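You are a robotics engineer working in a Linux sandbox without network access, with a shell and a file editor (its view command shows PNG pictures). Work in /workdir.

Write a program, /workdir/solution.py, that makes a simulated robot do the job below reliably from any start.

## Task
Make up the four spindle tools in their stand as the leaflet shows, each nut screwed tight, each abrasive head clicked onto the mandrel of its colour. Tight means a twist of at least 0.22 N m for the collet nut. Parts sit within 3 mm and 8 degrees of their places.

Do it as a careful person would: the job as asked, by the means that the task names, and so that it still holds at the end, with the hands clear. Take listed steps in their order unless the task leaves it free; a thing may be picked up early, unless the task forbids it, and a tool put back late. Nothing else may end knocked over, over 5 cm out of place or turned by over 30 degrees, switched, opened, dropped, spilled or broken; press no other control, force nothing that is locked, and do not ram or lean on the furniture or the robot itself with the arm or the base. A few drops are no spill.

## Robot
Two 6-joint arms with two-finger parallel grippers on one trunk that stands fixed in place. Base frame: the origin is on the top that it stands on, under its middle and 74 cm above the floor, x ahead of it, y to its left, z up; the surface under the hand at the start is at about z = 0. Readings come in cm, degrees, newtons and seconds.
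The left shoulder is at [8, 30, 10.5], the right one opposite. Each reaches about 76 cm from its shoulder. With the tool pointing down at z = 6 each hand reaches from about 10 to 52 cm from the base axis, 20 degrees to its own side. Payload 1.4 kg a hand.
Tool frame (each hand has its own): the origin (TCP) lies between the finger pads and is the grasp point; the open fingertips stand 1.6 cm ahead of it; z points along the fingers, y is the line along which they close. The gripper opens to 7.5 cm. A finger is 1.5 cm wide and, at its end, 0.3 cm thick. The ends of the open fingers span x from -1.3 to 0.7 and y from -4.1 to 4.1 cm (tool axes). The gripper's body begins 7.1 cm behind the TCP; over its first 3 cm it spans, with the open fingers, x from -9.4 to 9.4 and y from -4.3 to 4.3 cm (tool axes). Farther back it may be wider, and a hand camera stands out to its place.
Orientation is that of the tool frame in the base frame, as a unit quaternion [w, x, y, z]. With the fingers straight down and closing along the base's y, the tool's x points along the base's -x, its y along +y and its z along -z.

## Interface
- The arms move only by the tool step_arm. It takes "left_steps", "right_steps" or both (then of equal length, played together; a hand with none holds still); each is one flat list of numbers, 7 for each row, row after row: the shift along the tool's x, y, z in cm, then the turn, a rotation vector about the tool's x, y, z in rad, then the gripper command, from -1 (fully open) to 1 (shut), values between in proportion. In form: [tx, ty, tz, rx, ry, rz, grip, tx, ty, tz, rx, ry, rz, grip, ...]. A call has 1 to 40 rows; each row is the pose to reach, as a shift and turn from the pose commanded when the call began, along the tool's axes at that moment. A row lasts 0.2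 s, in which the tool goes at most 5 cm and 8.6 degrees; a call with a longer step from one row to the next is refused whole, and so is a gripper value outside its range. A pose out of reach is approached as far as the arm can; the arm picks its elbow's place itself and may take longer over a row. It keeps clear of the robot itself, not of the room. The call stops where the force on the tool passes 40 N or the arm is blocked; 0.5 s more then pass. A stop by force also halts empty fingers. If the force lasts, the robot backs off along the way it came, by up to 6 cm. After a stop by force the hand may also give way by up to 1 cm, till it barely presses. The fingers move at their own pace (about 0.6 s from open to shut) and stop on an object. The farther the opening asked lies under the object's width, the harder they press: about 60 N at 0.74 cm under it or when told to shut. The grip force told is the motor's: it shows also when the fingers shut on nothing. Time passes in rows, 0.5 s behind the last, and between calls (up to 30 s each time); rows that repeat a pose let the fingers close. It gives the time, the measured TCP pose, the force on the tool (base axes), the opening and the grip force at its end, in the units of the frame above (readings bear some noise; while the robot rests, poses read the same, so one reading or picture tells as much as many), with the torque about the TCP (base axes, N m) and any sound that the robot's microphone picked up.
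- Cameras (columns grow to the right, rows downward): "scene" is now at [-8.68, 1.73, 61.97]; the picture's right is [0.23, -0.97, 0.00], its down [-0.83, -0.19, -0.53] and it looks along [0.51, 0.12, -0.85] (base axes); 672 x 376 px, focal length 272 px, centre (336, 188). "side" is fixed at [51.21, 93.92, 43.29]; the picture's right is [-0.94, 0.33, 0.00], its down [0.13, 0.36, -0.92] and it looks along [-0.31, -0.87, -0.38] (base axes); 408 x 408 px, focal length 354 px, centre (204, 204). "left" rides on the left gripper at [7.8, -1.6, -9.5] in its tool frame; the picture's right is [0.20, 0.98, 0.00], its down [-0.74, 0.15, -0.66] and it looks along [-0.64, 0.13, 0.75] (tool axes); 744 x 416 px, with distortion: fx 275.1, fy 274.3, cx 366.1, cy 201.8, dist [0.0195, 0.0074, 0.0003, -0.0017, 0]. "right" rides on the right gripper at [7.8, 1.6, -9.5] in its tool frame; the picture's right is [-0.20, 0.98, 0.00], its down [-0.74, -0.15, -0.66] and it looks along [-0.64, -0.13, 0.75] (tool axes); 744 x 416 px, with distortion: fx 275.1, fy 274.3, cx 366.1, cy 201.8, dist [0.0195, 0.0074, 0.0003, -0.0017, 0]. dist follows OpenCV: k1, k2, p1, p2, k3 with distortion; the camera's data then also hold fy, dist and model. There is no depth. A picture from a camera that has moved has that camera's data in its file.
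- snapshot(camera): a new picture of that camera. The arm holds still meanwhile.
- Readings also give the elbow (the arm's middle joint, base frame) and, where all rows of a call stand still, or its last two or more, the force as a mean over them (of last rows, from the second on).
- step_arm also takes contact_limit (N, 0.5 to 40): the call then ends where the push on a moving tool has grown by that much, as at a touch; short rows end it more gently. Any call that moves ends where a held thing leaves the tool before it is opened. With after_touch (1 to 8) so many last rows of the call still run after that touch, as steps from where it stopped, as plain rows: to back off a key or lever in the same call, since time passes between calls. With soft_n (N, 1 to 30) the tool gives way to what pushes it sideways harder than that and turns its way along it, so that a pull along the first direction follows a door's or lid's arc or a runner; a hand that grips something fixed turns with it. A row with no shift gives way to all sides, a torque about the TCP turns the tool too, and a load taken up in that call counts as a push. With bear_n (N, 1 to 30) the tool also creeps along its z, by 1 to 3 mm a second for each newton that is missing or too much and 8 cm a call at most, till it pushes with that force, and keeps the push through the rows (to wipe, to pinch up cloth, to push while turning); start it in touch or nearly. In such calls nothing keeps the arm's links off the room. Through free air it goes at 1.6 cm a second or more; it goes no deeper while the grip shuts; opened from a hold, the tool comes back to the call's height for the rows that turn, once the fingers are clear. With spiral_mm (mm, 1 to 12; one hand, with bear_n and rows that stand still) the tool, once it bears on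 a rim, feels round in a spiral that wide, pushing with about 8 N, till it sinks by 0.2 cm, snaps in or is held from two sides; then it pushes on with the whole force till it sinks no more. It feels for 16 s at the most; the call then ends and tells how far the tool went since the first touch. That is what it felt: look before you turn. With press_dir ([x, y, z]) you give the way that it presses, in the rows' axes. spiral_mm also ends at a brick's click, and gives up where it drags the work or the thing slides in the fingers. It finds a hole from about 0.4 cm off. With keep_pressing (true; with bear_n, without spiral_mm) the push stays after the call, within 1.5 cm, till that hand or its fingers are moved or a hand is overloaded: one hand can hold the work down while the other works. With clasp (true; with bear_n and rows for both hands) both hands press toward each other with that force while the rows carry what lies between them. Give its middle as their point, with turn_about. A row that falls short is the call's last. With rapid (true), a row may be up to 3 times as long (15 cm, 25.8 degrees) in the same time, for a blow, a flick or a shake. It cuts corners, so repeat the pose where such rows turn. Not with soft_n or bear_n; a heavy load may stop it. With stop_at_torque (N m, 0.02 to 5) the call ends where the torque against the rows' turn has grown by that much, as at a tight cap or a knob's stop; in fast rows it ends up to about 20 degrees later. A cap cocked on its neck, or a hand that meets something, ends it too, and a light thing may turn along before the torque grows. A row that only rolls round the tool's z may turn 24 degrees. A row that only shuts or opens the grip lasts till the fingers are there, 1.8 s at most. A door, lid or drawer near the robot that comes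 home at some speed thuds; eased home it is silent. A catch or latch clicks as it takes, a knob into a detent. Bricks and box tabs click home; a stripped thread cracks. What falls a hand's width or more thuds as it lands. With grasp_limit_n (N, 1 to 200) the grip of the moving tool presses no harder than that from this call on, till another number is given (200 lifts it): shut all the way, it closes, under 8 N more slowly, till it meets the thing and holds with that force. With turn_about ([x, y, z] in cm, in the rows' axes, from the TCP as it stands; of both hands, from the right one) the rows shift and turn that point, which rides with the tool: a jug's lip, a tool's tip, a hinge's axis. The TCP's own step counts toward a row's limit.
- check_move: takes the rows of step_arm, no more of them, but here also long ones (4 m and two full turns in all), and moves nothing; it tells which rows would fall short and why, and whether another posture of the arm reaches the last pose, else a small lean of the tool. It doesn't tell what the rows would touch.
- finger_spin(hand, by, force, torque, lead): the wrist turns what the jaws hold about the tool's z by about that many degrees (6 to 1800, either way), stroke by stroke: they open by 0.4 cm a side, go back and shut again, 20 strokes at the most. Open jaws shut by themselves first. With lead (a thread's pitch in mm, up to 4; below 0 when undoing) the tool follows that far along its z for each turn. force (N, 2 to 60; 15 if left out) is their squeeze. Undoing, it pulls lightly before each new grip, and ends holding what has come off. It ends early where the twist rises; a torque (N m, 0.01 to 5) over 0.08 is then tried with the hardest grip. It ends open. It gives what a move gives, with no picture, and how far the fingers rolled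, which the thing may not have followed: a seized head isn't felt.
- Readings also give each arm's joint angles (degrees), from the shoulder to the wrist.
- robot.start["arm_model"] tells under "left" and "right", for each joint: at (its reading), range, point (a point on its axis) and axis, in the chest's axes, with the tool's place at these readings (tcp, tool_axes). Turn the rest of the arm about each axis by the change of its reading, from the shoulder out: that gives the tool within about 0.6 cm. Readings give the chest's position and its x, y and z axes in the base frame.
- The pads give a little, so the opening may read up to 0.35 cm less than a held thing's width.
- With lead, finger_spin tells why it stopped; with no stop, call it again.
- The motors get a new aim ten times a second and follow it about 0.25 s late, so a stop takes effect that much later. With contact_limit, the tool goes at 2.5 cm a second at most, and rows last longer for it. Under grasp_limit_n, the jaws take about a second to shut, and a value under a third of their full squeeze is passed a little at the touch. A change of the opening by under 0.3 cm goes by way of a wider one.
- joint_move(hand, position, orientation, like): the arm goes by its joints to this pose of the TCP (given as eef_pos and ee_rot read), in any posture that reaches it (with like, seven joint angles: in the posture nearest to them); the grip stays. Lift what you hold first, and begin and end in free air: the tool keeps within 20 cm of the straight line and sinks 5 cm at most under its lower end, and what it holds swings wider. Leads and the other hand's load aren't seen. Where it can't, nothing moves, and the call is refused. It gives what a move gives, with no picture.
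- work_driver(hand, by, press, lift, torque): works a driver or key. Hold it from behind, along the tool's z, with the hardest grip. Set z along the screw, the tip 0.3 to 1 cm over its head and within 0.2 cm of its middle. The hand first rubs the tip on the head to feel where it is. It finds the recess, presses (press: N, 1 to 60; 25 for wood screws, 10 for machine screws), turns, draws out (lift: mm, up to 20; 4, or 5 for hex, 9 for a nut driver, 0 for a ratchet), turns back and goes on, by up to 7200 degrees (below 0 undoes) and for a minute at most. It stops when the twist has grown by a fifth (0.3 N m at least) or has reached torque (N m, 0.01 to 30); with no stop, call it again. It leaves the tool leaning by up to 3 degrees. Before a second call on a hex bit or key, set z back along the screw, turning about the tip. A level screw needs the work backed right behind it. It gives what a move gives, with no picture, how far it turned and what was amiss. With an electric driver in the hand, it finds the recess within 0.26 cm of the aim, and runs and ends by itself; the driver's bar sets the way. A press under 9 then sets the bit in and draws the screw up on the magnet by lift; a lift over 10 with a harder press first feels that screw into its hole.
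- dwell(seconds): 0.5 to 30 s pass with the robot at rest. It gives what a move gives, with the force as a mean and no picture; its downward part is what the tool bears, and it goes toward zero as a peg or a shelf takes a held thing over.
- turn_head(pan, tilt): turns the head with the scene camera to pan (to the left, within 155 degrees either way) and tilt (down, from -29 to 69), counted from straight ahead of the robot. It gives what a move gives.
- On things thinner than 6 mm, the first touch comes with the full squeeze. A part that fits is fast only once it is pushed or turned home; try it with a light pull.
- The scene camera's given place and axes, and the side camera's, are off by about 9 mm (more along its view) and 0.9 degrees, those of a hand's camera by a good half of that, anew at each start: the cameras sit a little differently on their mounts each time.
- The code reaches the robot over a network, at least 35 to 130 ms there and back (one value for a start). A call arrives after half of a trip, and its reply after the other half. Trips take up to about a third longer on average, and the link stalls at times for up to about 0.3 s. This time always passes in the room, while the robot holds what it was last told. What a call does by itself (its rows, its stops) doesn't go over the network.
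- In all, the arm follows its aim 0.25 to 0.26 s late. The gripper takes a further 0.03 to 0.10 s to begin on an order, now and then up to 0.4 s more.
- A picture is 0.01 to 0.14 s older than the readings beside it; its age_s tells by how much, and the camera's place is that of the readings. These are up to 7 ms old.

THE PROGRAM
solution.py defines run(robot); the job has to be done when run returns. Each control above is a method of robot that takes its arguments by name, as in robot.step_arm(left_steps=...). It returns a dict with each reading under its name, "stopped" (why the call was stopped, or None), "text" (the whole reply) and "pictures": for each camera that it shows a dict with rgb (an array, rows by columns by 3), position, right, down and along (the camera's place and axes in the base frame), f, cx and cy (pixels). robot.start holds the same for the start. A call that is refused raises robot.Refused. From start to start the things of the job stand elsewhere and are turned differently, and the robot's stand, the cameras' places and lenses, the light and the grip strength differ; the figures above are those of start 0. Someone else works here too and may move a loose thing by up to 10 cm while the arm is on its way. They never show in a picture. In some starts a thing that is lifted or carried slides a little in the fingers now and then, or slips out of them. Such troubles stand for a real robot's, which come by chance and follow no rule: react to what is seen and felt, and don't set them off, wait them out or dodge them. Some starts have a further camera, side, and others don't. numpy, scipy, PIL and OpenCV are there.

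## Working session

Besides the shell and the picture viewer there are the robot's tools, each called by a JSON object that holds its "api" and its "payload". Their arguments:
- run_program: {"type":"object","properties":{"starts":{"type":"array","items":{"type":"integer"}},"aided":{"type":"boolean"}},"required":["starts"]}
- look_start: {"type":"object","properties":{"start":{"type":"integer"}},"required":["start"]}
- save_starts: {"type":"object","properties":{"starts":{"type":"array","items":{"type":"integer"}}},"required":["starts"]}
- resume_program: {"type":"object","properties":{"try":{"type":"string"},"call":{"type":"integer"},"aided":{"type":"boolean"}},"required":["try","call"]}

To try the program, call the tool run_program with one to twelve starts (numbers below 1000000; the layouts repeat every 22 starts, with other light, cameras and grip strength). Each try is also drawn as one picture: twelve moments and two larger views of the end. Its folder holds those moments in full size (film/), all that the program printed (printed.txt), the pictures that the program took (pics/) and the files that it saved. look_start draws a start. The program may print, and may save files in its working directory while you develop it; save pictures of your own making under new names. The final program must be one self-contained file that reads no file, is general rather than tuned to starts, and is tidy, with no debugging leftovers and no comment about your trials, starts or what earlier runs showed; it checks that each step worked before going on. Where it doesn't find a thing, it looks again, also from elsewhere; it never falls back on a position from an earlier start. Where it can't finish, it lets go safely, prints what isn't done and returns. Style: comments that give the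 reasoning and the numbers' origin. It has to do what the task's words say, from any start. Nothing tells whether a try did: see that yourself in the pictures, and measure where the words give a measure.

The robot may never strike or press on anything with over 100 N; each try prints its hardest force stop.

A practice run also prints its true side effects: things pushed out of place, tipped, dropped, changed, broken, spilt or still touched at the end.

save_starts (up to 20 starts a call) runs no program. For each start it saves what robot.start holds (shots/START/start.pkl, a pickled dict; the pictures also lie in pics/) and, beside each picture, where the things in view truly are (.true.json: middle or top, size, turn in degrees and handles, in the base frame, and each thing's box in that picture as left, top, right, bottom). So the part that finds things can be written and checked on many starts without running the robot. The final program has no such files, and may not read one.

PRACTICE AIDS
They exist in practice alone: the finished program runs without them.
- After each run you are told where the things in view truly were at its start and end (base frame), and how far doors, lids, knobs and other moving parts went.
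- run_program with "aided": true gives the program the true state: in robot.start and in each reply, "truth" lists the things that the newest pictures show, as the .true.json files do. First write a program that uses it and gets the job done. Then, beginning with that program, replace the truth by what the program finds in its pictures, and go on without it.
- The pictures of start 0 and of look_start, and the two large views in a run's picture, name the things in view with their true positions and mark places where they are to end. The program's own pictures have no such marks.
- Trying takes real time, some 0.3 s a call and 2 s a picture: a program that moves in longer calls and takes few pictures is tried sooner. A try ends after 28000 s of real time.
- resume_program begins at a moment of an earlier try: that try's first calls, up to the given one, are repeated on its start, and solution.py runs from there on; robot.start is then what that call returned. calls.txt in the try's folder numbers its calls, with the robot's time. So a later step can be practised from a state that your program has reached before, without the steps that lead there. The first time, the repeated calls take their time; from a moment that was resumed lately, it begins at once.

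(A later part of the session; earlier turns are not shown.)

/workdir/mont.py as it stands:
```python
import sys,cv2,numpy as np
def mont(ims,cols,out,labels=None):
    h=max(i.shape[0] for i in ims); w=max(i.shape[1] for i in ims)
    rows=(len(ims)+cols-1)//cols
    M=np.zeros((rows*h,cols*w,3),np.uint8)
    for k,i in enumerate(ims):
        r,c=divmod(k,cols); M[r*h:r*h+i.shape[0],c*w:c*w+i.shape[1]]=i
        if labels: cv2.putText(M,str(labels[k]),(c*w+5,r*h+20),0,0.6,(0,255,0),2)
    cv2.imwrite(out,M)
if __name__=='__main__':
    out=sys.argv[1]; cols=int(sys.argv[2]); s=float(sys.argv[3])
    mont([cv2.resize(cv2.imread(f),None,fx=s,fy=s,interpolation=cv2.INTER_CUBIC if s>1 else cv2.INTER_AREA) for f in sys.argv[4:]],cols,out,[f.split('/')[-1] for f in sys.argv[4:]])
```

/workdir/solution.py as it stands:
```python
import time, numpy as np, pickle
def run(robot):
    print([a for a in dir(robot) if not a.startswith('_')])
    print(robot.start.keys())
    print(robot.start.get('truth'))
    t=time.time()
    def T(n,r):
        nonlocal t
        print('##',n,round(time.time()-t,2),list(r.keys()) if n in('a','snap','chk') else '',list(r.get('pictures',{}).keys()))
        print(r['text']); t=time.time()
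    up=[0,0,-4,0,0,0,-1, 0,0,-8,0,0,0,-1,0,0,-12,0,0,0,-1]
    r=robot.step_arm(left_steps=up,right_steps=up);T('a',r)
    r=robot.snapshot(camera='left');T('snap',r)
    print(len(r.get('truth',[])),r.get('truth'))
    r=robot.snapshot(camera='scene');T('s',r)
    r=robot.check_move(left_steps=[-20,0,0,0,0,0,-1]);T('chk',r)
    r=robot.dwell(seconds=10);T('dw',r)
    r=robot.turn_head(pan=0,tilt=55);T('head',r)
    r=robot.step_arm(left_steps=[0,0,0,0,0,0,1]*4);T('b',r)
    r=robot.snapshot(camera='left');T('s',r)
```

```bash
cd /workdir; mkdir -p exp; cat > kin.py <<'E'
import numpy as np
from scipy.spatial.transform import Rotation as Ro
np.set_printoptions(precision=3,suppress=True,linewidth=170)
D=np.pi/180
def Rx(a): c,s=np.cos(a),np.sin(a); return np.array([[1,0,0],[0,c,-s],[0,s,c]])
def Ry(a): c,s=np.cos(a),np.sin(a); return np.array([[c,0,s],[0,1,0],[-s,0,c]])
def Rz(a): c,s=np.cos(a),np.sin(a); return np.array([[c,-s,0],[s,c,0],[0,0,1]])
R0=np.diag([-1.,1,-1])
BASE={'left':np.array([6.,30,0]),'right':np.array([6.,-30,0])}
LO=np.array([-148,-88,-88,-178,-88,-118])*D; HI=np.array([148,118,85,-2,88,118])*D
WT=np.array([4.4,0,16.63])
def canon(h,q):
    s=1 if h=='left' else -1
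    return np.array([-s*q[0],q[1],q[3]-90,q[4]-90,s*(q[5]-90),s*q[6]])*D
def fk(h,a):
    Z=Rz(a[0]); p=a[1]+a[2]+a[3]
    W=BASE[h]+Z@(np.array([2,0,10.5])+Ry(a[1])@[0,0,26.4]+Ry(a[1]+a[2])@[24.5,0,6]+Ry(p)@[0,0,-7.4])
    R=Z@Ry(p)@Rx(a[4])@Rz(a[5])@R0
    return W+R@WT,R
def ik(h,p,R):
    W=p-R@WT-BASE[h]; a0=np.arctan2(W[1],W[0]); M=Rz(-a0)@R@R0
    a4=-np.arcsin(np.clip(M[1,2],-1,1)); pt=np.arctan2(M[0,2],M[2,2]); a5=np.arctan2(M[1,0],M[1,1])
    r=np.hypot(W[0],W[1])-2+7.4*np.sin(pt); z=W[2]-10.5+7.4*np.cos(pt)
    L=np.hypot(24.5,6); d=np.hypot(r,z); c=(d*d+26.4**2-L*L)/(2*d*26.4)
    if abs(c)>1: return None
    a1=np.arctan2(r,z)-np.arccos(c)
    f=np.arctan2(r-26.4*np.sin(a1),z-26.4*np.cos(a1))-np.arctan2(24.5,6)
    f=(f+np.pi)%(2*np.pi)-np.pi
    return np.array([a0,a1,f-a1,pt-f,a4,a5])
def ok(a,m=2*D): return a is not None and np.all(a>LO+m) and np.all(a<HI-m)
def tool(yaw,tilt,side=0): return Rz(yaw*D)@Ry(-tilt*D)@Rx(side*D)@R0
def rv(R): return Ro.from_matrix(R).as_rotvec()
def ex(v): return Ro.from_rotvec(v).as_matrix()
E
cat > rob.py <<'E'
import pickle,time
class Rob:
    def __init__(s,robot):
        s.r=robot; s.log=[]; s.last=robot.start; s.grip={'left':-1,'right':-1}; s.n=0
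        s.cmd={h:s.pose(h) for h in BASE}
        s.log.append(('start',{},{k:v for k,v in robot.start.items() if k!='pictures'},None))
    def call(s,name,**k):
        r=getattr(s.r,name)(**k); s.n+=1
        if 'left_eef_pos' in r: s.last=r
        e={a:b for a,b in r.items() if a!='pictures'}
        e['pictures']={c:{a:b for a,b in p.items() if a!='rgb'} for c,p in r.get('pictures',{}).items()}
        s.log.append((name,k,e,dict(s.cmd),s.n+1))
        return r
    def save(s): pickle.dump(s.log,open('log.pkl','wb'))
    def pose(s,h): return np.array(s.last[h+'_eef_pos']),Ro.from_quat(s.last[h+'_ee_rot'],scalar_first=True).as_matrix()
    def q(s,h): return canon(h,s.last[h+'_joint angles'])
    def rows(s,h,poses,**k):
        p0,R=s.cmd[h]; f=[]
        for p,Q in poses: f+=list(R.T@(p-p0))+list(rv(R.T@Q))+[s.grip[h]]
        s.cmd[h]=poses[-1]
        return s.call('step_arm',**{h+'_steps':[float(x) for x in f]},**k)
    def line(s,h,p,Q,v=3,w=6,hold=0,**k):
        p0,R=s.cmd[h]; p=np.array(p,float); d=rv(R.T@Q)
        n=int(max(1,np.ceil(np.linalg.norm(p-p0)/v),np.ceil(np.linalg.norm(d)/D/w)))
        P=[(p0+(p-p0)*t,R@ex(d*t)) for t in np.arange(1,n+1)/n]; P+=[P[-1]]*hold
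        for i in range(0,len(P),40): r=s.rows(h,P[i:i+40],**k)
        return r
    def jgo(s,h,a,hold=0):
        a0=ik(h,*s.cmd[h]); n=1
        while 1:
            P=[fk(h,a0+(a-a0)*t) for t in np.arange(0,n+1)/n]
            if all(np.linalg.norm(A[0]-B[0])<4 and np.linalg.norm(rv(A[1].T@B[1]))<8*D for A,B in zip(P,P[1:])): break
            n+=1
        P=P[1:]+[P[-1]]*hold
        for i in range(0,len(P),40): r=s.rows(h,P[i:i+40])
        return r
    def jm(s,h,p,R):
        s.cmd[h]=(np.array(p,float),R)
        return s.call('joint_move',hand=h,position=[float(x) for x in p],orientation=[float(x) for x in Ro.from_matrix(R).as_quat(scalar_first=True)])
    def snap(s,c):
        r=s.call('snapshot',camera=c); s.log[-1][2]['q']={h:s.q(h) for h in BASE}; s.log[-1][2]['pose']={h:s.pose(h) for h in BASE}; return r['pictures'][c]
    def err(s,h):
        p,R=s.pose(h); return np.r_[p-s.cmd[h][0],rv(R@s.cmd[h][1].T)/D]
    def jerr(s,h): return (s.q(h)-ik(h,*s.cmd[h]))/D
    def extra(s,r): return [l for l in r['text'].split('\n') if not l.startswith(('left_','right_','chest','head pan','t:')) and 'joints allow' not in l]
E
python3 - <<'E'
from kin import *
import pickle
st=pickle.load(open('shots/0/start.pkl','rb'))
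for h in BASE:
    a=canon(h,st['arm_model'][h]['at']);p,R=fk(h,a);print(p,st[h+'_eef_pos'],(ik(h,p,R)-a))
print('max radial reach of TCP (from base axis) by z, tilt; yaw0 / best yaw')
for z in(2,5,8,11,14,17,20,23):
    o=[]
    for t in(-30,-15,0,10,20,30,45):
        best=[];b0=[]
        for r in np.arange(5,75,1.):
            y=[yaw for yaw in range(0,181,10) if ok(ik('left',BASE['left']+[r,0,z],tool(yaw,t)))]
            if y: best.append(r)
            if 0 in y: b0.append(r)
        f=lambda b:f'{int(b[0])}-{int(b[-1])}' if b else '--'
        o.append(f'{t}:{f(b0)}/{f(best)}'.ljust(17))
    print(str(z).ljust(3),*o)
E
cat > exp/e1.py <<'E'
def run(robot):
    b=Rob(robot);h='left'
    P=np.array([30,25,15.5]);R=tool(0,5)
    r=b.jm(h,P,R); print(b.extra(r),b.err(h),b.jerr(h))
    for ax in range(3):
        for d in [.1,.2,.3,.4,.5,.6,.8,1,.9,.8,.7,.6,.5,.4,.2,0]:
            p=P.copy();p[ax]+=d
            r=b.line(h,p,R); print(ax,d,b.pose(h)[0]-P,b.jerr(h),r[h+'_contact_force'],r['t'])
    for k in range(3):
        r=b.line(h,P,R,hold=3); print(b.pose(h)[0]-P,b.jerr(h),r[h+'_contact_force'],r['t'])
    for p,R in[([25,10,16],tool(-40,10)),([45,10,18],tool(-40,25)),([25,30,15],tool(60,0)),(P,tool(0,5))]:
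        r=b.line(h,p,R); print(b.extra(r),b.err(h),b.jerr(h))
        r=b.line(h,p,R,hold=2); print(b.err(h),b.jerr(h))
    b.save()
E
cat > mk.sh <<'E'
#!/bin/sh
cat "$@" | grep -v -E '^from (kin|rob|vis|mod) import' > /workdir/solution.py
E
chmod +x mk.sh; ./mk.sh kin.py rob.py exp/e1.py
```

```text
[39.943 29.765 11.132] [39.93, 29.77, 11.13] [ 0. -0.  0. -0.  0. -0.]
[ 39.825 -29.757  13.1  ] [39.82, -29.76, 13.1] [ 0. -0.  0.  0.  0. -0.]
max radial reach of TCP (from base axis) by z, tilt; yaw0 / best yaw
2   -30:5-28/5-58     -15:5-37/5-56     0:5-46/5-52       10:5-50/5-50      20:5-55/5-55      30:6-59/5-59      45:13-66/9-66    
5   -30:5-24/5-58     -15:5-35/5-55     0:5-44/5-51       10:5-49/5-49      20:5-54/5-54      30:5-58/5-58      45:12-65/10-65   
8   -30:5-18/5-57     -15:5-31/5-53     0:5-42/5-48       10:5-48/5-48      20:5-52/5-52      30:5-57/5-57      45:10-64/10-64   
11  -30:--/11-55      -15:8-25/8-51     0:6-39/6-45       10:5-46/5-46      20:5-51/5-51      30:5-56/5-56      45:9-63/9-63     
14  -30:--/15-54      -15:--/15-48      0:10-34/10-41     10:8-43/8-43      20:7-49/7-49      30:6-54/6-54      45:9-61/9-61     
17  -30:--/17-51      -15:--/18-44      0:20-25/20-31     10:12-39/12-39    20:9-47/9-47      30:7-52/7-52      45:9-60/9-60     
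20  -30:--/18-47      -15:--/24-37      0:--/--           10:19-32/19-32    20:13-43/13-43    30:9-50/9-50      45:9-58/9-58     
23  -30:--/22-41      -15:--/--         0:--/--           10:--/--          20:18-38/18-38    30:12-47/12-47    45:9-55/9-55     
```

{"api": "run_program", "payload": {"starts": [6]}}

```text
start 6: the program ran to its end; ended at 63 s after 60 calls; force stops 0; side effects: none; picture: runs/004_start6/film.png
truly, at the start (base frame, cm): collet chuck middle [24.8, 17.9, 4.8], turned 79.0 degrees; spring collet middle [39.3, 43.8, 1.7], turned -127.0 degrees; router bit middle [32.5, -29.3, 4.9], turned -90.0 degrees; collet chuck middle [49.5, 23.5, 4.8], turned -158.0 degrees; spring collet middle [48.7, 34.1, 1.7], turned -151.0 degrees; red mandrel middle [32.5, -20.3, 4.6], turned -90.0 degrees; collet chuck middle [41.7, 17.8, 4.8], turned 25.0 degrees; spring collet middle [26.7, 8.6, 1.7], turned 175.0 degrees; blue mandrel middle [32.5, -33.8, 4.6], turned -90.0 degrees; collet chuck middle [12.2, 12.2, 4.8], turned 150.0 degrees; spring collet middle [45.9, 41.8, 1.7], turned -64.0 degrees; yellow mandrel middle [32.5, -24.8, 4.6], turned -90.0 degrees; collet nut middle [17.6, -12.7, 1.2], turned -30.0 degrees; collet nut middle [26.3, 0.9, 1.2], turned -58.0 degrees; flap wheel middle [45.3, -6.9, 1.9], turned -8.0 degrees; collet nut middle [23.5, -24.8, 1.2], turned 34.0 degrees
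truly, at the end (base frame, cm): collet chuck middle [24.8, 17.9, 4.8], turned 79.0 degrees; spring collet middle [39.3, 43.8, 1.7], turned -127.0 degrees; router bit middle [32.5, -29.3, 4.9], turned -90.0 degrees; collet chuck middle [49.5, 23.5, 4.8], turned -158.0 degrees; spring collet middle [48.7, 34.1, 1.7], turned -151.0 degrees; red mandrel middle [32.5, -20.3, 4.6], turned -90.0 degrees; collet chuck middle [41.7, 17.8, 4.8], turned 25.0 degrees; spring collet middle [26.7, 8.6, 1.7], turned 175.0 degrees; blue mandrel middle [32.5, -33.8, 4.6], turned -90.0 degrees; collet chuck middle [12.2, 12.2, 4.8], turned 150.0 degrees; spring collet middle [45.9, 41.8, 1.7], turned -64.0 degrees; yellow mandrel middle [32.5, -24.8, 4.6], turned -90.0 degrees; collet nut middle [17.6, -12.7, 1.2], turned -30.0 degrees; collet nut middle [26.3, 0.9, 1.2], turned -58.0 degrees; flap wheel middle [45.3, -6.9, 1.9], turned -8.0 degrees; collet nut middle [23.5, -24.8, 1.2], turned 34.0 degrees
0.062  0.059 -0.081 -0.311 -0.378] [-4.1, 1.4, -2.4] 28.7
2 0.1 [0.03 0.   0.07] [ 0.117 -0.088  0.213 -0.209 -0.311 -0.378] [-2.4, 0.8, -2.2] 29.5
2 0.2 [ 0.08 -0.05  0.17] [ 0.017 -0.114  0.169 -0.438 -0.311 -0.278] [-2.9, 1.0, -3.1] 30.4
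2 0.3 [ 0.04 -0.04  0.23] [ 0.117 -0.142  0.325 -0.467 -0.311 -0.378] [-2.1, 0.4, -3.0] 31.2
2 0.4 [ 0.01 -0.02  0.37] [ 0.117 -0.17   0.282 -0.295 -0.311 -0.378] [-2.4, 1.3, -2.9] 32.1
2 0.5 [ 0.05 -0.08  0.47] [ 0.017 -0.099  0.24  -0.424 -0.311 -0.278] [-3.6, 0.7, -2.1] 33.0
2 0.6 [ 0.   -0.05  0.52] [ 0.017 -0.229  0.399 -0.453 -0.311 -0.278] [-3.0, 0.7, -2.5] 33.8
2 0.8 [ 0.06 -0.08  0.77] [ 0.017 -0.092  0.121 -0.412 -0.311 -0.278] [-4.8, 0.6, -3.8] 34.6
2 1 [ 0.06 -0.07  0.95] [ 0.017 -0.159  0.246 -0.371 -0.311 -0.278] [-1.8, 0.3, -3.2] 35.5
2 0.9 [ 0.01 -0.04  0.89] [ 0.117 -0.125  0.183 -0.241 -0.311 -0.278] [2.3, -0.7, 1.4] 36.4
2 0.8 [ 0.   -0.03  0.89] [ 0.117 -0.092 -0.079 -0.012 -0.311 -0.278] [2.0, 0.2, 2.2] 37.2
2 0.7 [-0.09 -0.03  0.71] [ 0.017 -0.06   0.16   0.017 -0.311 -0.278] [1.5, 0.2, 3.0] 38.0
2 0.6 [-0.02  0.01  0.67] [ 0.217 -0.029 -0.001  0.147 -0.311 -0.278] [2.0, 0.4, 1.2] 38.9
2 0.5 [-0.02 -0.04  0.63] [ 0.017  0.001 -0.16   0.276 -0.311 -0.278] [1.6, 0.2, 3.0] 39.7
2 0.4 [-0.06 -0.03  0.46] [ 0.117  0.03  -0.118  0.205 -0.311 -0.278] [1.0, -0.8, 1.7] 40.5
2 0.2 [-0.06 -0.01  0.2 ] [ 0.117 -0.014 -0.031  0.162 -0.311 -0.278] [3.6, -1.0, 1.7] 41.4
2 0 [-0.11  0.01  0.  ] [ 0.117 -0.062  0.059  0.119 -0.311 -0.278] [4.6, -0.3, 2.4] 42.2
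[-0.13  0.   -0.01] [ 0.117 -0.062  0.159  0.119 -0.311 -0.278] [3.4, 0.0, 1.1] 43.7
[-0.13  0.   -0.01] [ 0.117 -0.062  0.159  0.119 -0.311 -0.278] [3.2, -1.2, 1.9] 45.1
[-0.13  0.   -0.02] [ 0.117 -0.062  0.159  0.119 -0.311 -0.278] [2.6, -0.5, 1.0] 46.6
[] [-0.2    0.13   0.12  -0.115  0.161  0.312] [ 0.047 -0.473  0.184  0.333 -0.165  0.245]
[-0.17   0.1    0.11  -0.222  0.2    0.303] [ 0.147 -0.373  0.084  0.233 -0.265  0.245]
[] [-0.16   0.08   0.     0.317 -0.054  0.186] [-0.098 -0.512  0.816 -0.241  0.485  0.248]
[-0.16   0.08  -0.01   0.317 -0.054  0.186] [-0.098 -0.512  0.816 -0.241  0.485  0.248]
[] [ 0.13   0.04  -0.09   0.099  0.057 -0.254] [-0.09   0.308 -0.084 -0.323  0.1   -0.21 ]
[ 0.1    0.03  -0.08   0.156 -0.042 -0.155] [-0.09   0.208  0.016 -0.323  0.1   -0.01 ]
[] [-0.09   0.02  -0.03  -0.129  0.185  0.338] [ 0.117 -0.062  0.159  0.019 -0.111  0.222]
[-0.09   0.02  -0.03  -0.129  0.185  0.338] [ 0.117 -0.062  0.159  0.019 -0.111  0.322]
```

```bash
cd /workdir; head -34 runs/004_start6/printed.txt | cut -c1-110; cat > exp/e2.py <<'E'
CAMP={'left':np.array([7.8,-1.6,-9.5]),'right':np.array([7.8,1.6,-9.5])}
def views(h,rng,target,n,zmin=13.5,dmin=16,dmax=32):
    out=[]
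    al=np.array([-.64,.13 if h=='left' else -.13,.75])
    while len(out)<n:
        a=LO+(HI-LO)*rng.random(6)
        a[0]=np.arctan2(*(target-BASE[h])[1::-1])+rng.uniform(-.7,.7); a[1]=rng.uniform(-.5,.9);a[2]=rng.uniform(-1,.6);a[3]=rng.uniform(-.8,-.05); a[4]*=.5
        if not ok(a,4*D): continue
        p,R=fk(h,a); c=p+R@CAMP[h]; v=target-c; d=np.linalg.norm(v)
        if not(dmin<d<dmax) or p[2]<zmin or c[2]<16 or R[2,2]>-.72 or p[0]>44 or (p+R@[-9,0,-8])[2]<15 or (p+R@[-9,0,-8])[0]>47 or p[0]<15: continue
        u=R.T@v/d
        # the target has to show in the upper, finger-free part of the picture
        dn=np.array([-.74,.15 if h=='left' else -.15,-.66]); rt=np.cross(dn,al)
        if u@al<.5: continue
        x,y=u@rt/(u@al),u@dn/(u@al)
        if abs(x)<.4 and -.5<y<-.2: out.append(a)
    return out
def run(robot):
    b=Rob(robot); rng=np.random.default_rng(1)
    S=np.array([32.5,0,4.])
    for h in BASE:
        b.jm(h,np.array([26,BASE[h][1],20]),tool(0,15))
    for h in BASE:
        s=1 if h=='left' else -1
        V=views(h,rng,S,18)+views(h,rng,S+[0,28*s,0],8)
        cur=ik(h,*b.cmd[h])
        while V:
            i=np.argmin([np.abs(v-cur).sum() for v in V]); a=V.pop(i)
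            zs=[fk(h,cur+(a-cur)*t)[0][2] for t in np.linspace(0,1,10)]
            if min(zs)<13: continue
            cur=a; r=b.jgo(h,a,hold=2); b.snap(h)
            if r['stopped'] or b.extra(r): print(r['stopped'],b.extra(r))
        b.snap('scene');b.snap('side')
        b.jgo(h,ik(h,np.array([26,BASE[h][1]*1.3,24]),tool(25*s,25)))
    b.snap('scene')
    b.save()
E
./mk.sh kin.py rob.py exp/e2.py
```

```text
[] [ 0.    -0.03   0.02  -0.328  0.071 -0.358] [ 0.117  0.138 -0.141  0.119 -0.311 -0.378]
0 0.1 [-0.01 -0.03  0.02] [ 0.079 -0.075  0.07   0.122 -0.408 -0.34 ] [2.5, -0.5, 2.2] 1.9
0 0.2 [ 0.06 -0.03  0.03] [ 0.041 -0.188  0.182  0.124 -0.405 -0.302] [-3.1, 0.9, -1.3] 2.8
0 0.3 [ 0.16 -0.07  0.05] [ 0.003 -0.201  0.095  0.125 -0.402 -0.165] [-5.5, 0.4, -5.4] 3.6
0 0.4 [ 0.24 -0.07  0.07] [-0.034 -0.315  0.109  0.125 -0.399 -0.128] [-3.3, -0.2, -1.9] 4.5
0 0.5 [ 0.41 -0.12  0.04] [-0.071 -0.228  0.123  0.024 -0.295 -0.091] [-3.9, 0.2, -2.1] 5.3
0 0.6 [ 0.51 -0.11  0.02] [-0.108 -0.142  0.139  0.023 -0.292 -0.054] [-4.0, 0.8, -1.4] 6.2
0 0.8 [ 0.7  -0.08  0.02] [-0.08  -0.169  0.173  0.017 -0.286  0.018] [-4.3, -0.2, -2.6] 7.0
0 1 [ 0.9  -0.13  0.03] [-0.052 -0.197  0.111  0.008 -0.28   0.09 ] [-4.3, -0.2, -2.5] 7.9
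0 0.9 [ 0.88 -0.13  0.04] [-0.116  0.017 -0.008  0.013 -0.283  0.054] [1.6, -0.5, 1.5] 8.7
0 0.8 [ 0.83 -0.13  0.03] [-0.08   0.031 -0.127  0.017 -0.286  0.018] [3.6, -0.9, 2.4] 9.6
0 0.7 [ 0.7  -0.13 -0.01] [-0.044  0.045 -0.044  0.02  -0.289 -0.018] [3.9, -1.8, 1.6] 10.4
0 0.6 [ 0.61 -0.11 -0.03] [-0.008  0.058  0.039  0.023 -0.292 -0.054] [4.4, -1.2, 2.8] 11.3
0 0.5 [ 0.44 -0.08 -0.05] [ 0.029  0.072  0.123  0.024 -0.295 -0.091] [4.1, -0.7, 2.2] 12.2
0 0.4 [ 0.43 -0.07 -0.01] [ 0.066  0.185 -0.091  0.025 -0.299 -0.128] [2.4, -1.7, 0.2] 13.0
0 0.2 [ 0.2  -0.06  0.01] [ 0.041  0.012 -0.018  0.024 -0.305 -0.202] [4.6, -1.0, 2.2] 13.9
0 0 [-0.02 -0.01  0.01] [ 0.117  0.038  0.059  0.019 -0.311 -0.278] [4.4, -1.7, 1.6] 14.7
1 0.1 [-0.03  0.    0.  ] [-0.089  0.078  0.02   0.022 -0.294 -0.072] [3.5, -1.2, 2.4] 15.6
1 0.2 [-0.04  0.08 -0.04] [-0.095  0.018  0.081  0.025 -0.276  0.033] [4.6, -0.9, 2.2] 16.4
1 0.3 [-0.08  0.18 -0.02] [-0.101 -0.044  0.143  0.027 -0.258  0.138] [3.3, -2.5, 1.5] 17.3
1 0.4 [-0.05  0.25 -0.05] [-0.108 -0.006  0.105  0.03  -0.241  0.244] [1.6, -0.9, 0.6] 18.1
1 0.5 [-0.06  0.42 -0.03] [-0.015 -0.069  0.169 -0.068 -0.223  0.15 ] [0.6, -1.2, -0.7] 19.0
1 0.6 [0.02 0.48 0.01] [-0.022  0.067 -0.067 -0.065 -0.305  0.157] [-2.3, -0.2, -2.6] 19.9
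1 0.8 [ 0.    0.72 -0.04] [-0.037  0.037 -0.036 -0.061 -0.269  0.17 ] [3.7, -1.3, 1.8] 20.8
1 1 [ 0.01  0.88 -0.03] [-0.153  0.104 -0.001 -0.056 -0.234  0.284] [4.2, -1.6, 1.7] 21.6
1 0.9 [ 0.    0.88 -0.03] [ 0.055  0.071  0.031 -0.058 -0.252  0.077] [5.0, -1.5, 2.3] 22.4
1 0.8 [-0.03  0.78 -0.07] [ 0.063  0.037  0.164 -0.061 -0.169 -0.13 ] [4.2, 0.2, 2.5] 23.4
1 0.7 [-0.01  0.66 -0.02] [ 0.071  0.002  0.098 -0.063 -0.187 -0.237] [-0.8, 1.9, -2.7] 24.2
1 0.6 [-0.05  0.51 -0.02] [-0.022 -0.033  0.133 -0.065 -0.205 -0.243] [1.5, 0.3, 1.0] 25.1
1 0.5 [-0.05  0.51 -0.02] [ 0.185 -0.069  0.169 -0.068 -0.223 -0.45 ] [0.9, 0.3, 0.9] 25.9
1 0.4 [-0.07  0.37 -0.03] [-0.008 -0.106  0.205 -0.07  -0.241 -0.356] [-4.1, 1.0, -3.4] 26.8
1 0.2 [-0.01  0.15  0.05] [ 0.105 -0.182  0.081 -0.075 -0.276 -0.367] [2.8, 1.3, 1.5] 27.8
1 0 [ 0.01 -0.05  0.01] [ 0.117 -0.062  0.059 -0.081 -0.311 -0.378] [-4.1, 1.4, -2.4] 28.7
2 0.1 [0.03 0.   0.07] [ 0.117 -0.088  0.213 -0.209 -0.311 -0.378] [-2.4, 0.8, -2.2] 29.5
```

{"api": "run_program", "payload": {"starts": [6]}}

```text
start 6: the program ran to its end; ended at 135 s after 113 calls; force stops 0; side effects: none; picture: runs/005_start6/film.png
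truly, at the start (base frame, cm): collet chuck middle [24.8, 17.9, 4.8], turned 79.0 degrees; spring collet middle [39.3, 43.8, 1.7], turned -127.0 degrees; router bit middle [32.5, -29.3, 4.9], turned -90.0 degrees; collet chuck middle [49.5, 23.5, 4.8], turned -158.0 degrees; spring collet middle [48.7, 34.1, 1.7], turned -151.0 degrees; red mandrel middle [32.5, -20.3, 4.6], turned -90.0 degrees; collet chuck middle [41.7, 17.8, 4.8], turned 25.0 degrees; spring collet middle [26.7, 8.6, 1.7], turned 175.0 degrees; blue mandrel middle [32.5, -33.8, 4.6], turned -90.0 degrees; collet chuck middle [12.2, 12.2, 4.8], turned 150.0 degrees; spring collet middle [45.9, 41.8, 1.7], turned -64.0 degrees; yellow mandrel middle [32.5, -24.8, 4.6], turned -90.0 degrees; collet nut middle [17.6, -12.7, 1.2], turned -30.0 degrees; collet nut middle [26.3, 0.9, 1.2], turned -58.0 degrees; flap wheel middle [45.3, -6.9, 1.9], turned -8.0 degrees; collet nut middle [23.5, -24.8, 1.2], turned 34.0 degrees
truly, at the end (base frame, cm): collet chuck middle [24.8, 17.9, 4.8], turned 79.0 degrees; spring collet middle [39.3, 43.8, 1.7], turned -127.0 degrees; router bit middle [32.5, -29.3, 4.9], turned -90.0 degrees; collet chuck middle [49.5, 23.5, 4.8], turned -158.0 degrees; spring collet middle [48.7, 34.1, 1.7], turned -151.0 degrees; red mandrel middle [32.5, -20.3, 4.6], turned -90.0 degrees; collet chuck middle [41.7, 17.8, 4.8], turned 25.0 degrees; spring collet middle [26.7, 8.6, 1.7], turned 175.0 degrees; blue mandrel middle [32.5, -33.8, 4.6], turned -90.0 degrees; collet chuck middle [12.2, 12.2, 4.8], turned 150.0 degrees; spring collet middle [45.9, 41.8, 1.7], turned -64.0 degrees; yellow mandrel middle [32.5, -24.8, 4.6], turned -90.0 degrees; collet nut middle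 [17.6, -12.7, 1.2], turned -30.0 degrees; collet nut middle [26.3, 0.9, 1.2], turned -58.0 degrees; flap wheel middle [45.3, -6.9, 1.9], turned -8.0 degrees; collet nut middle [23.5, -24.8, 1.2], turned 34.0 degrees
```

```bash
cd /workdir; ls runs/005_start6/pics/*.png | xargs -n1 basename | tr '\n' ' '; P=runs/005_start6/pics; python3 mont.py tmp/a.png 2 1 $(ls $P/*left.png | sed -n '2p;6p;11p;16p;21p;25p')  $(ls $P/*right.png | sed -n '4p;14p')
```

```text
000_left.png 000_right.png 000_scene.png 000_side.png 004_left.png 007_left.png 009_left.png 012_left.png 014_left.png 016_left.png 019_left.png 021_left.png 024_left.png 026_left.png 028_left.png 031_left.png 033_left.png 035_left.png 038_left.png 040_left.png 042_left.png 045_left.png 047_left.png 050_left.png 052_left.png 055_left.png 057_left.png 060_left.png 062_left.png 064_left.png 065_scene.png 066_side.png 069_right.png 072_right.png 074_right.png 076_right.png 079_right.png 081_right.png 084_right.png 086_right.png 088_right.png 091_right.png 093_right.png 095_right.png 098_right.png 100_right.png 102_right.png 105_right.png 107_right.png 109_right.png 112_right.png 114_right.png 116_right.png 119_right.png 121_right.png 124_right.png 126_right.png 129_right.png 130_scene.png 131_side.png 133_scene.png 
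```

View /workdir/tmp/a.png

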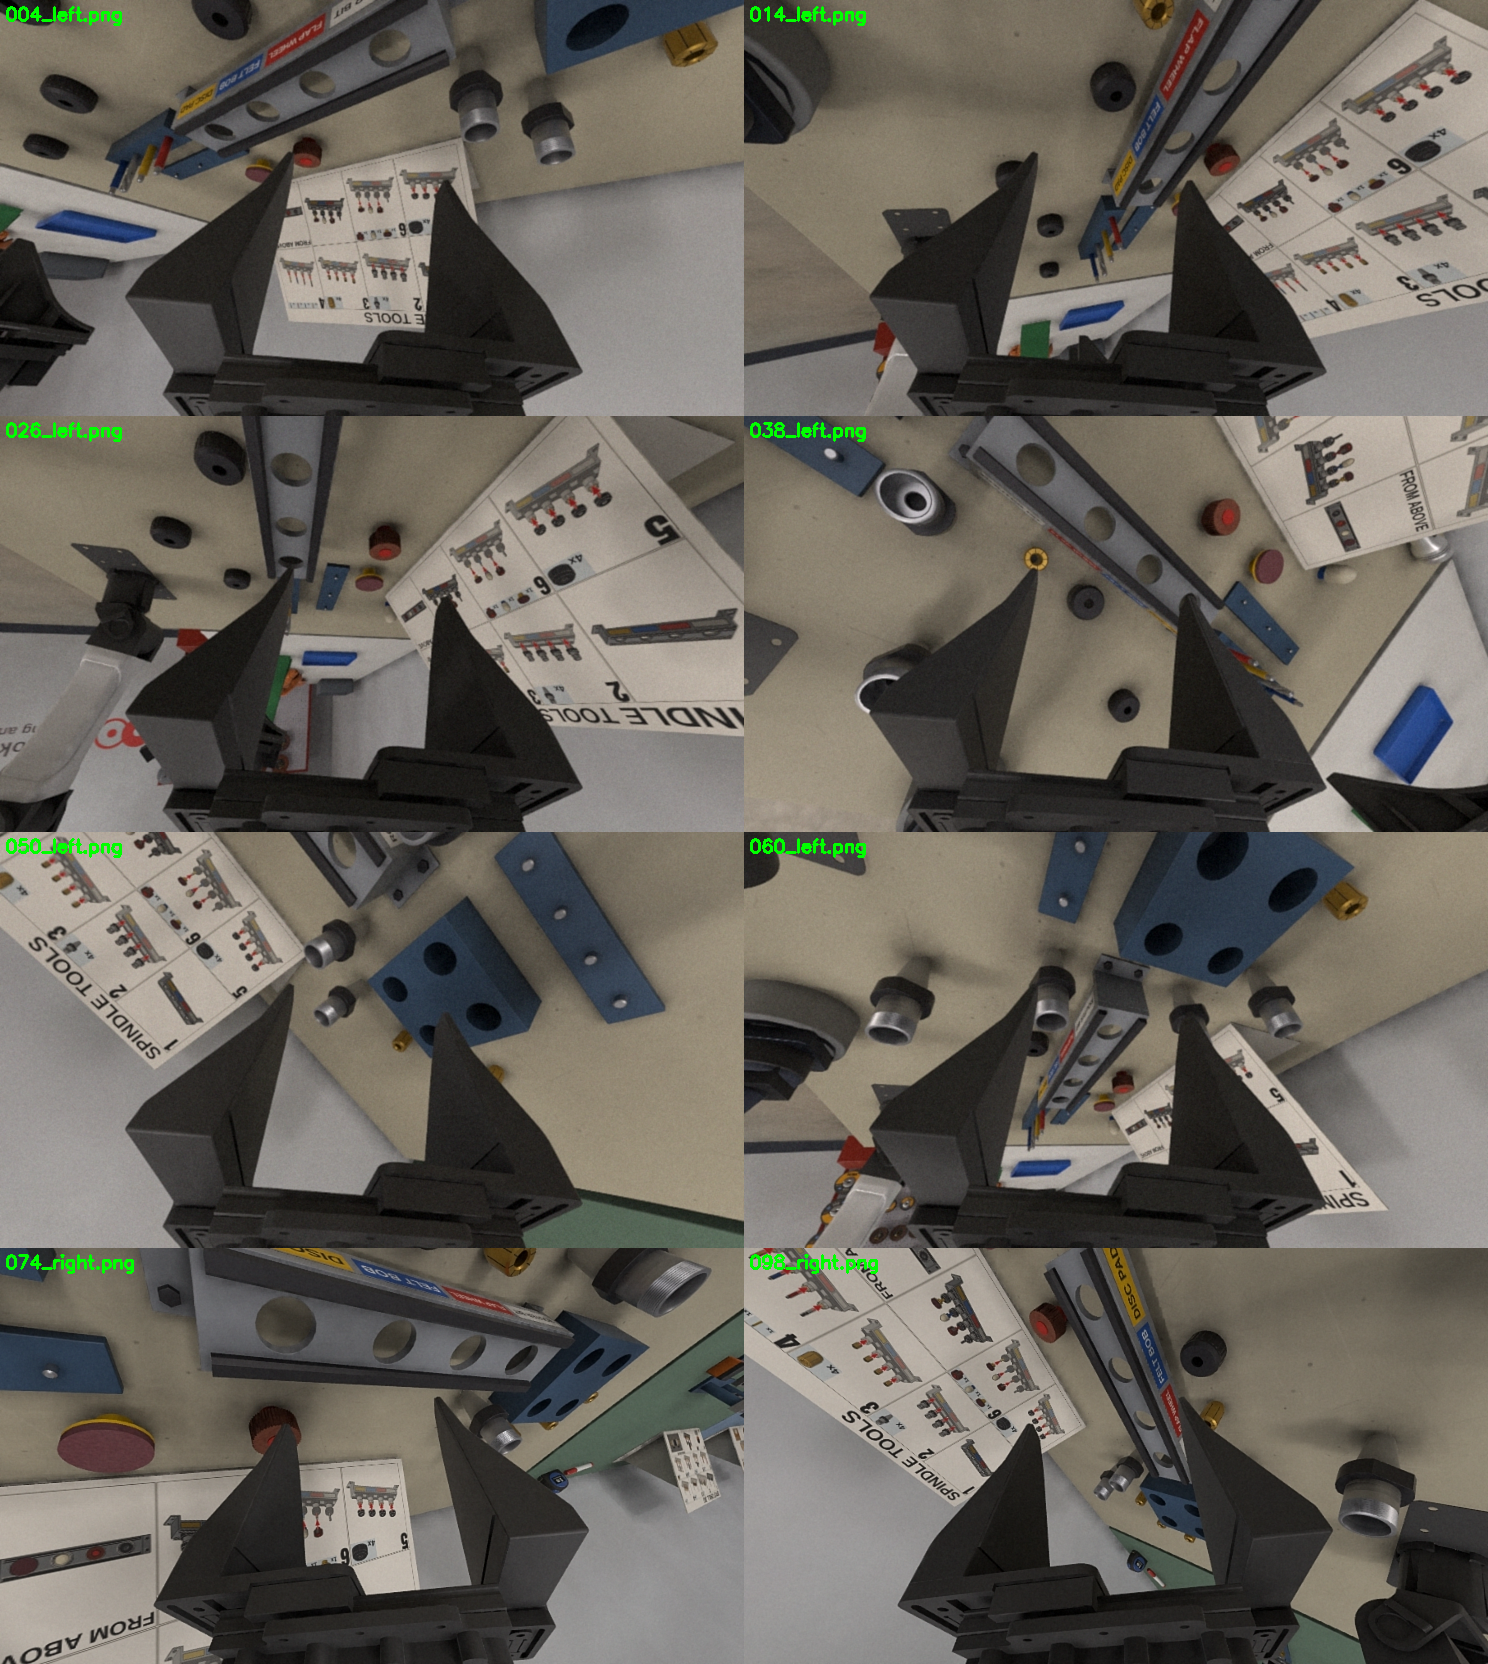

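```bash
cd /workdir; python3 - <<'E'
from mont import *
P='runs/005_start6/pics/'
def c(f,x0,y0,x1,y1,s): return cv2.resize(cv2.imread(P+f+'.png')[y0:y1,x0:x1],None,fx=s,fy=s,interpolation=cv2.INTER_CUBIC)[::-1,::-1]
mont([c('074_right',0,0,744,250,2.1),c('004_left',0,0,744,250,2.1),c('060_left',0,0,744,250,2.1)],1,'tmp/a.png')
import glob
fs=sorted(glob.glob(P+'*right.png'))[1:]+sorted(glob.glob(P+'*left.png'))[1:]
mont([cv2.resize(cv2.imread(f)[:260],None,fx=.42,fy=.42,interpolation=cv2.INTER_AREA) for f in fs],5,'tmp/b.png',[f[-13:-10].strip('/_')+f[-10:-9] for f in fs])
E
```

```text
(no output)
```

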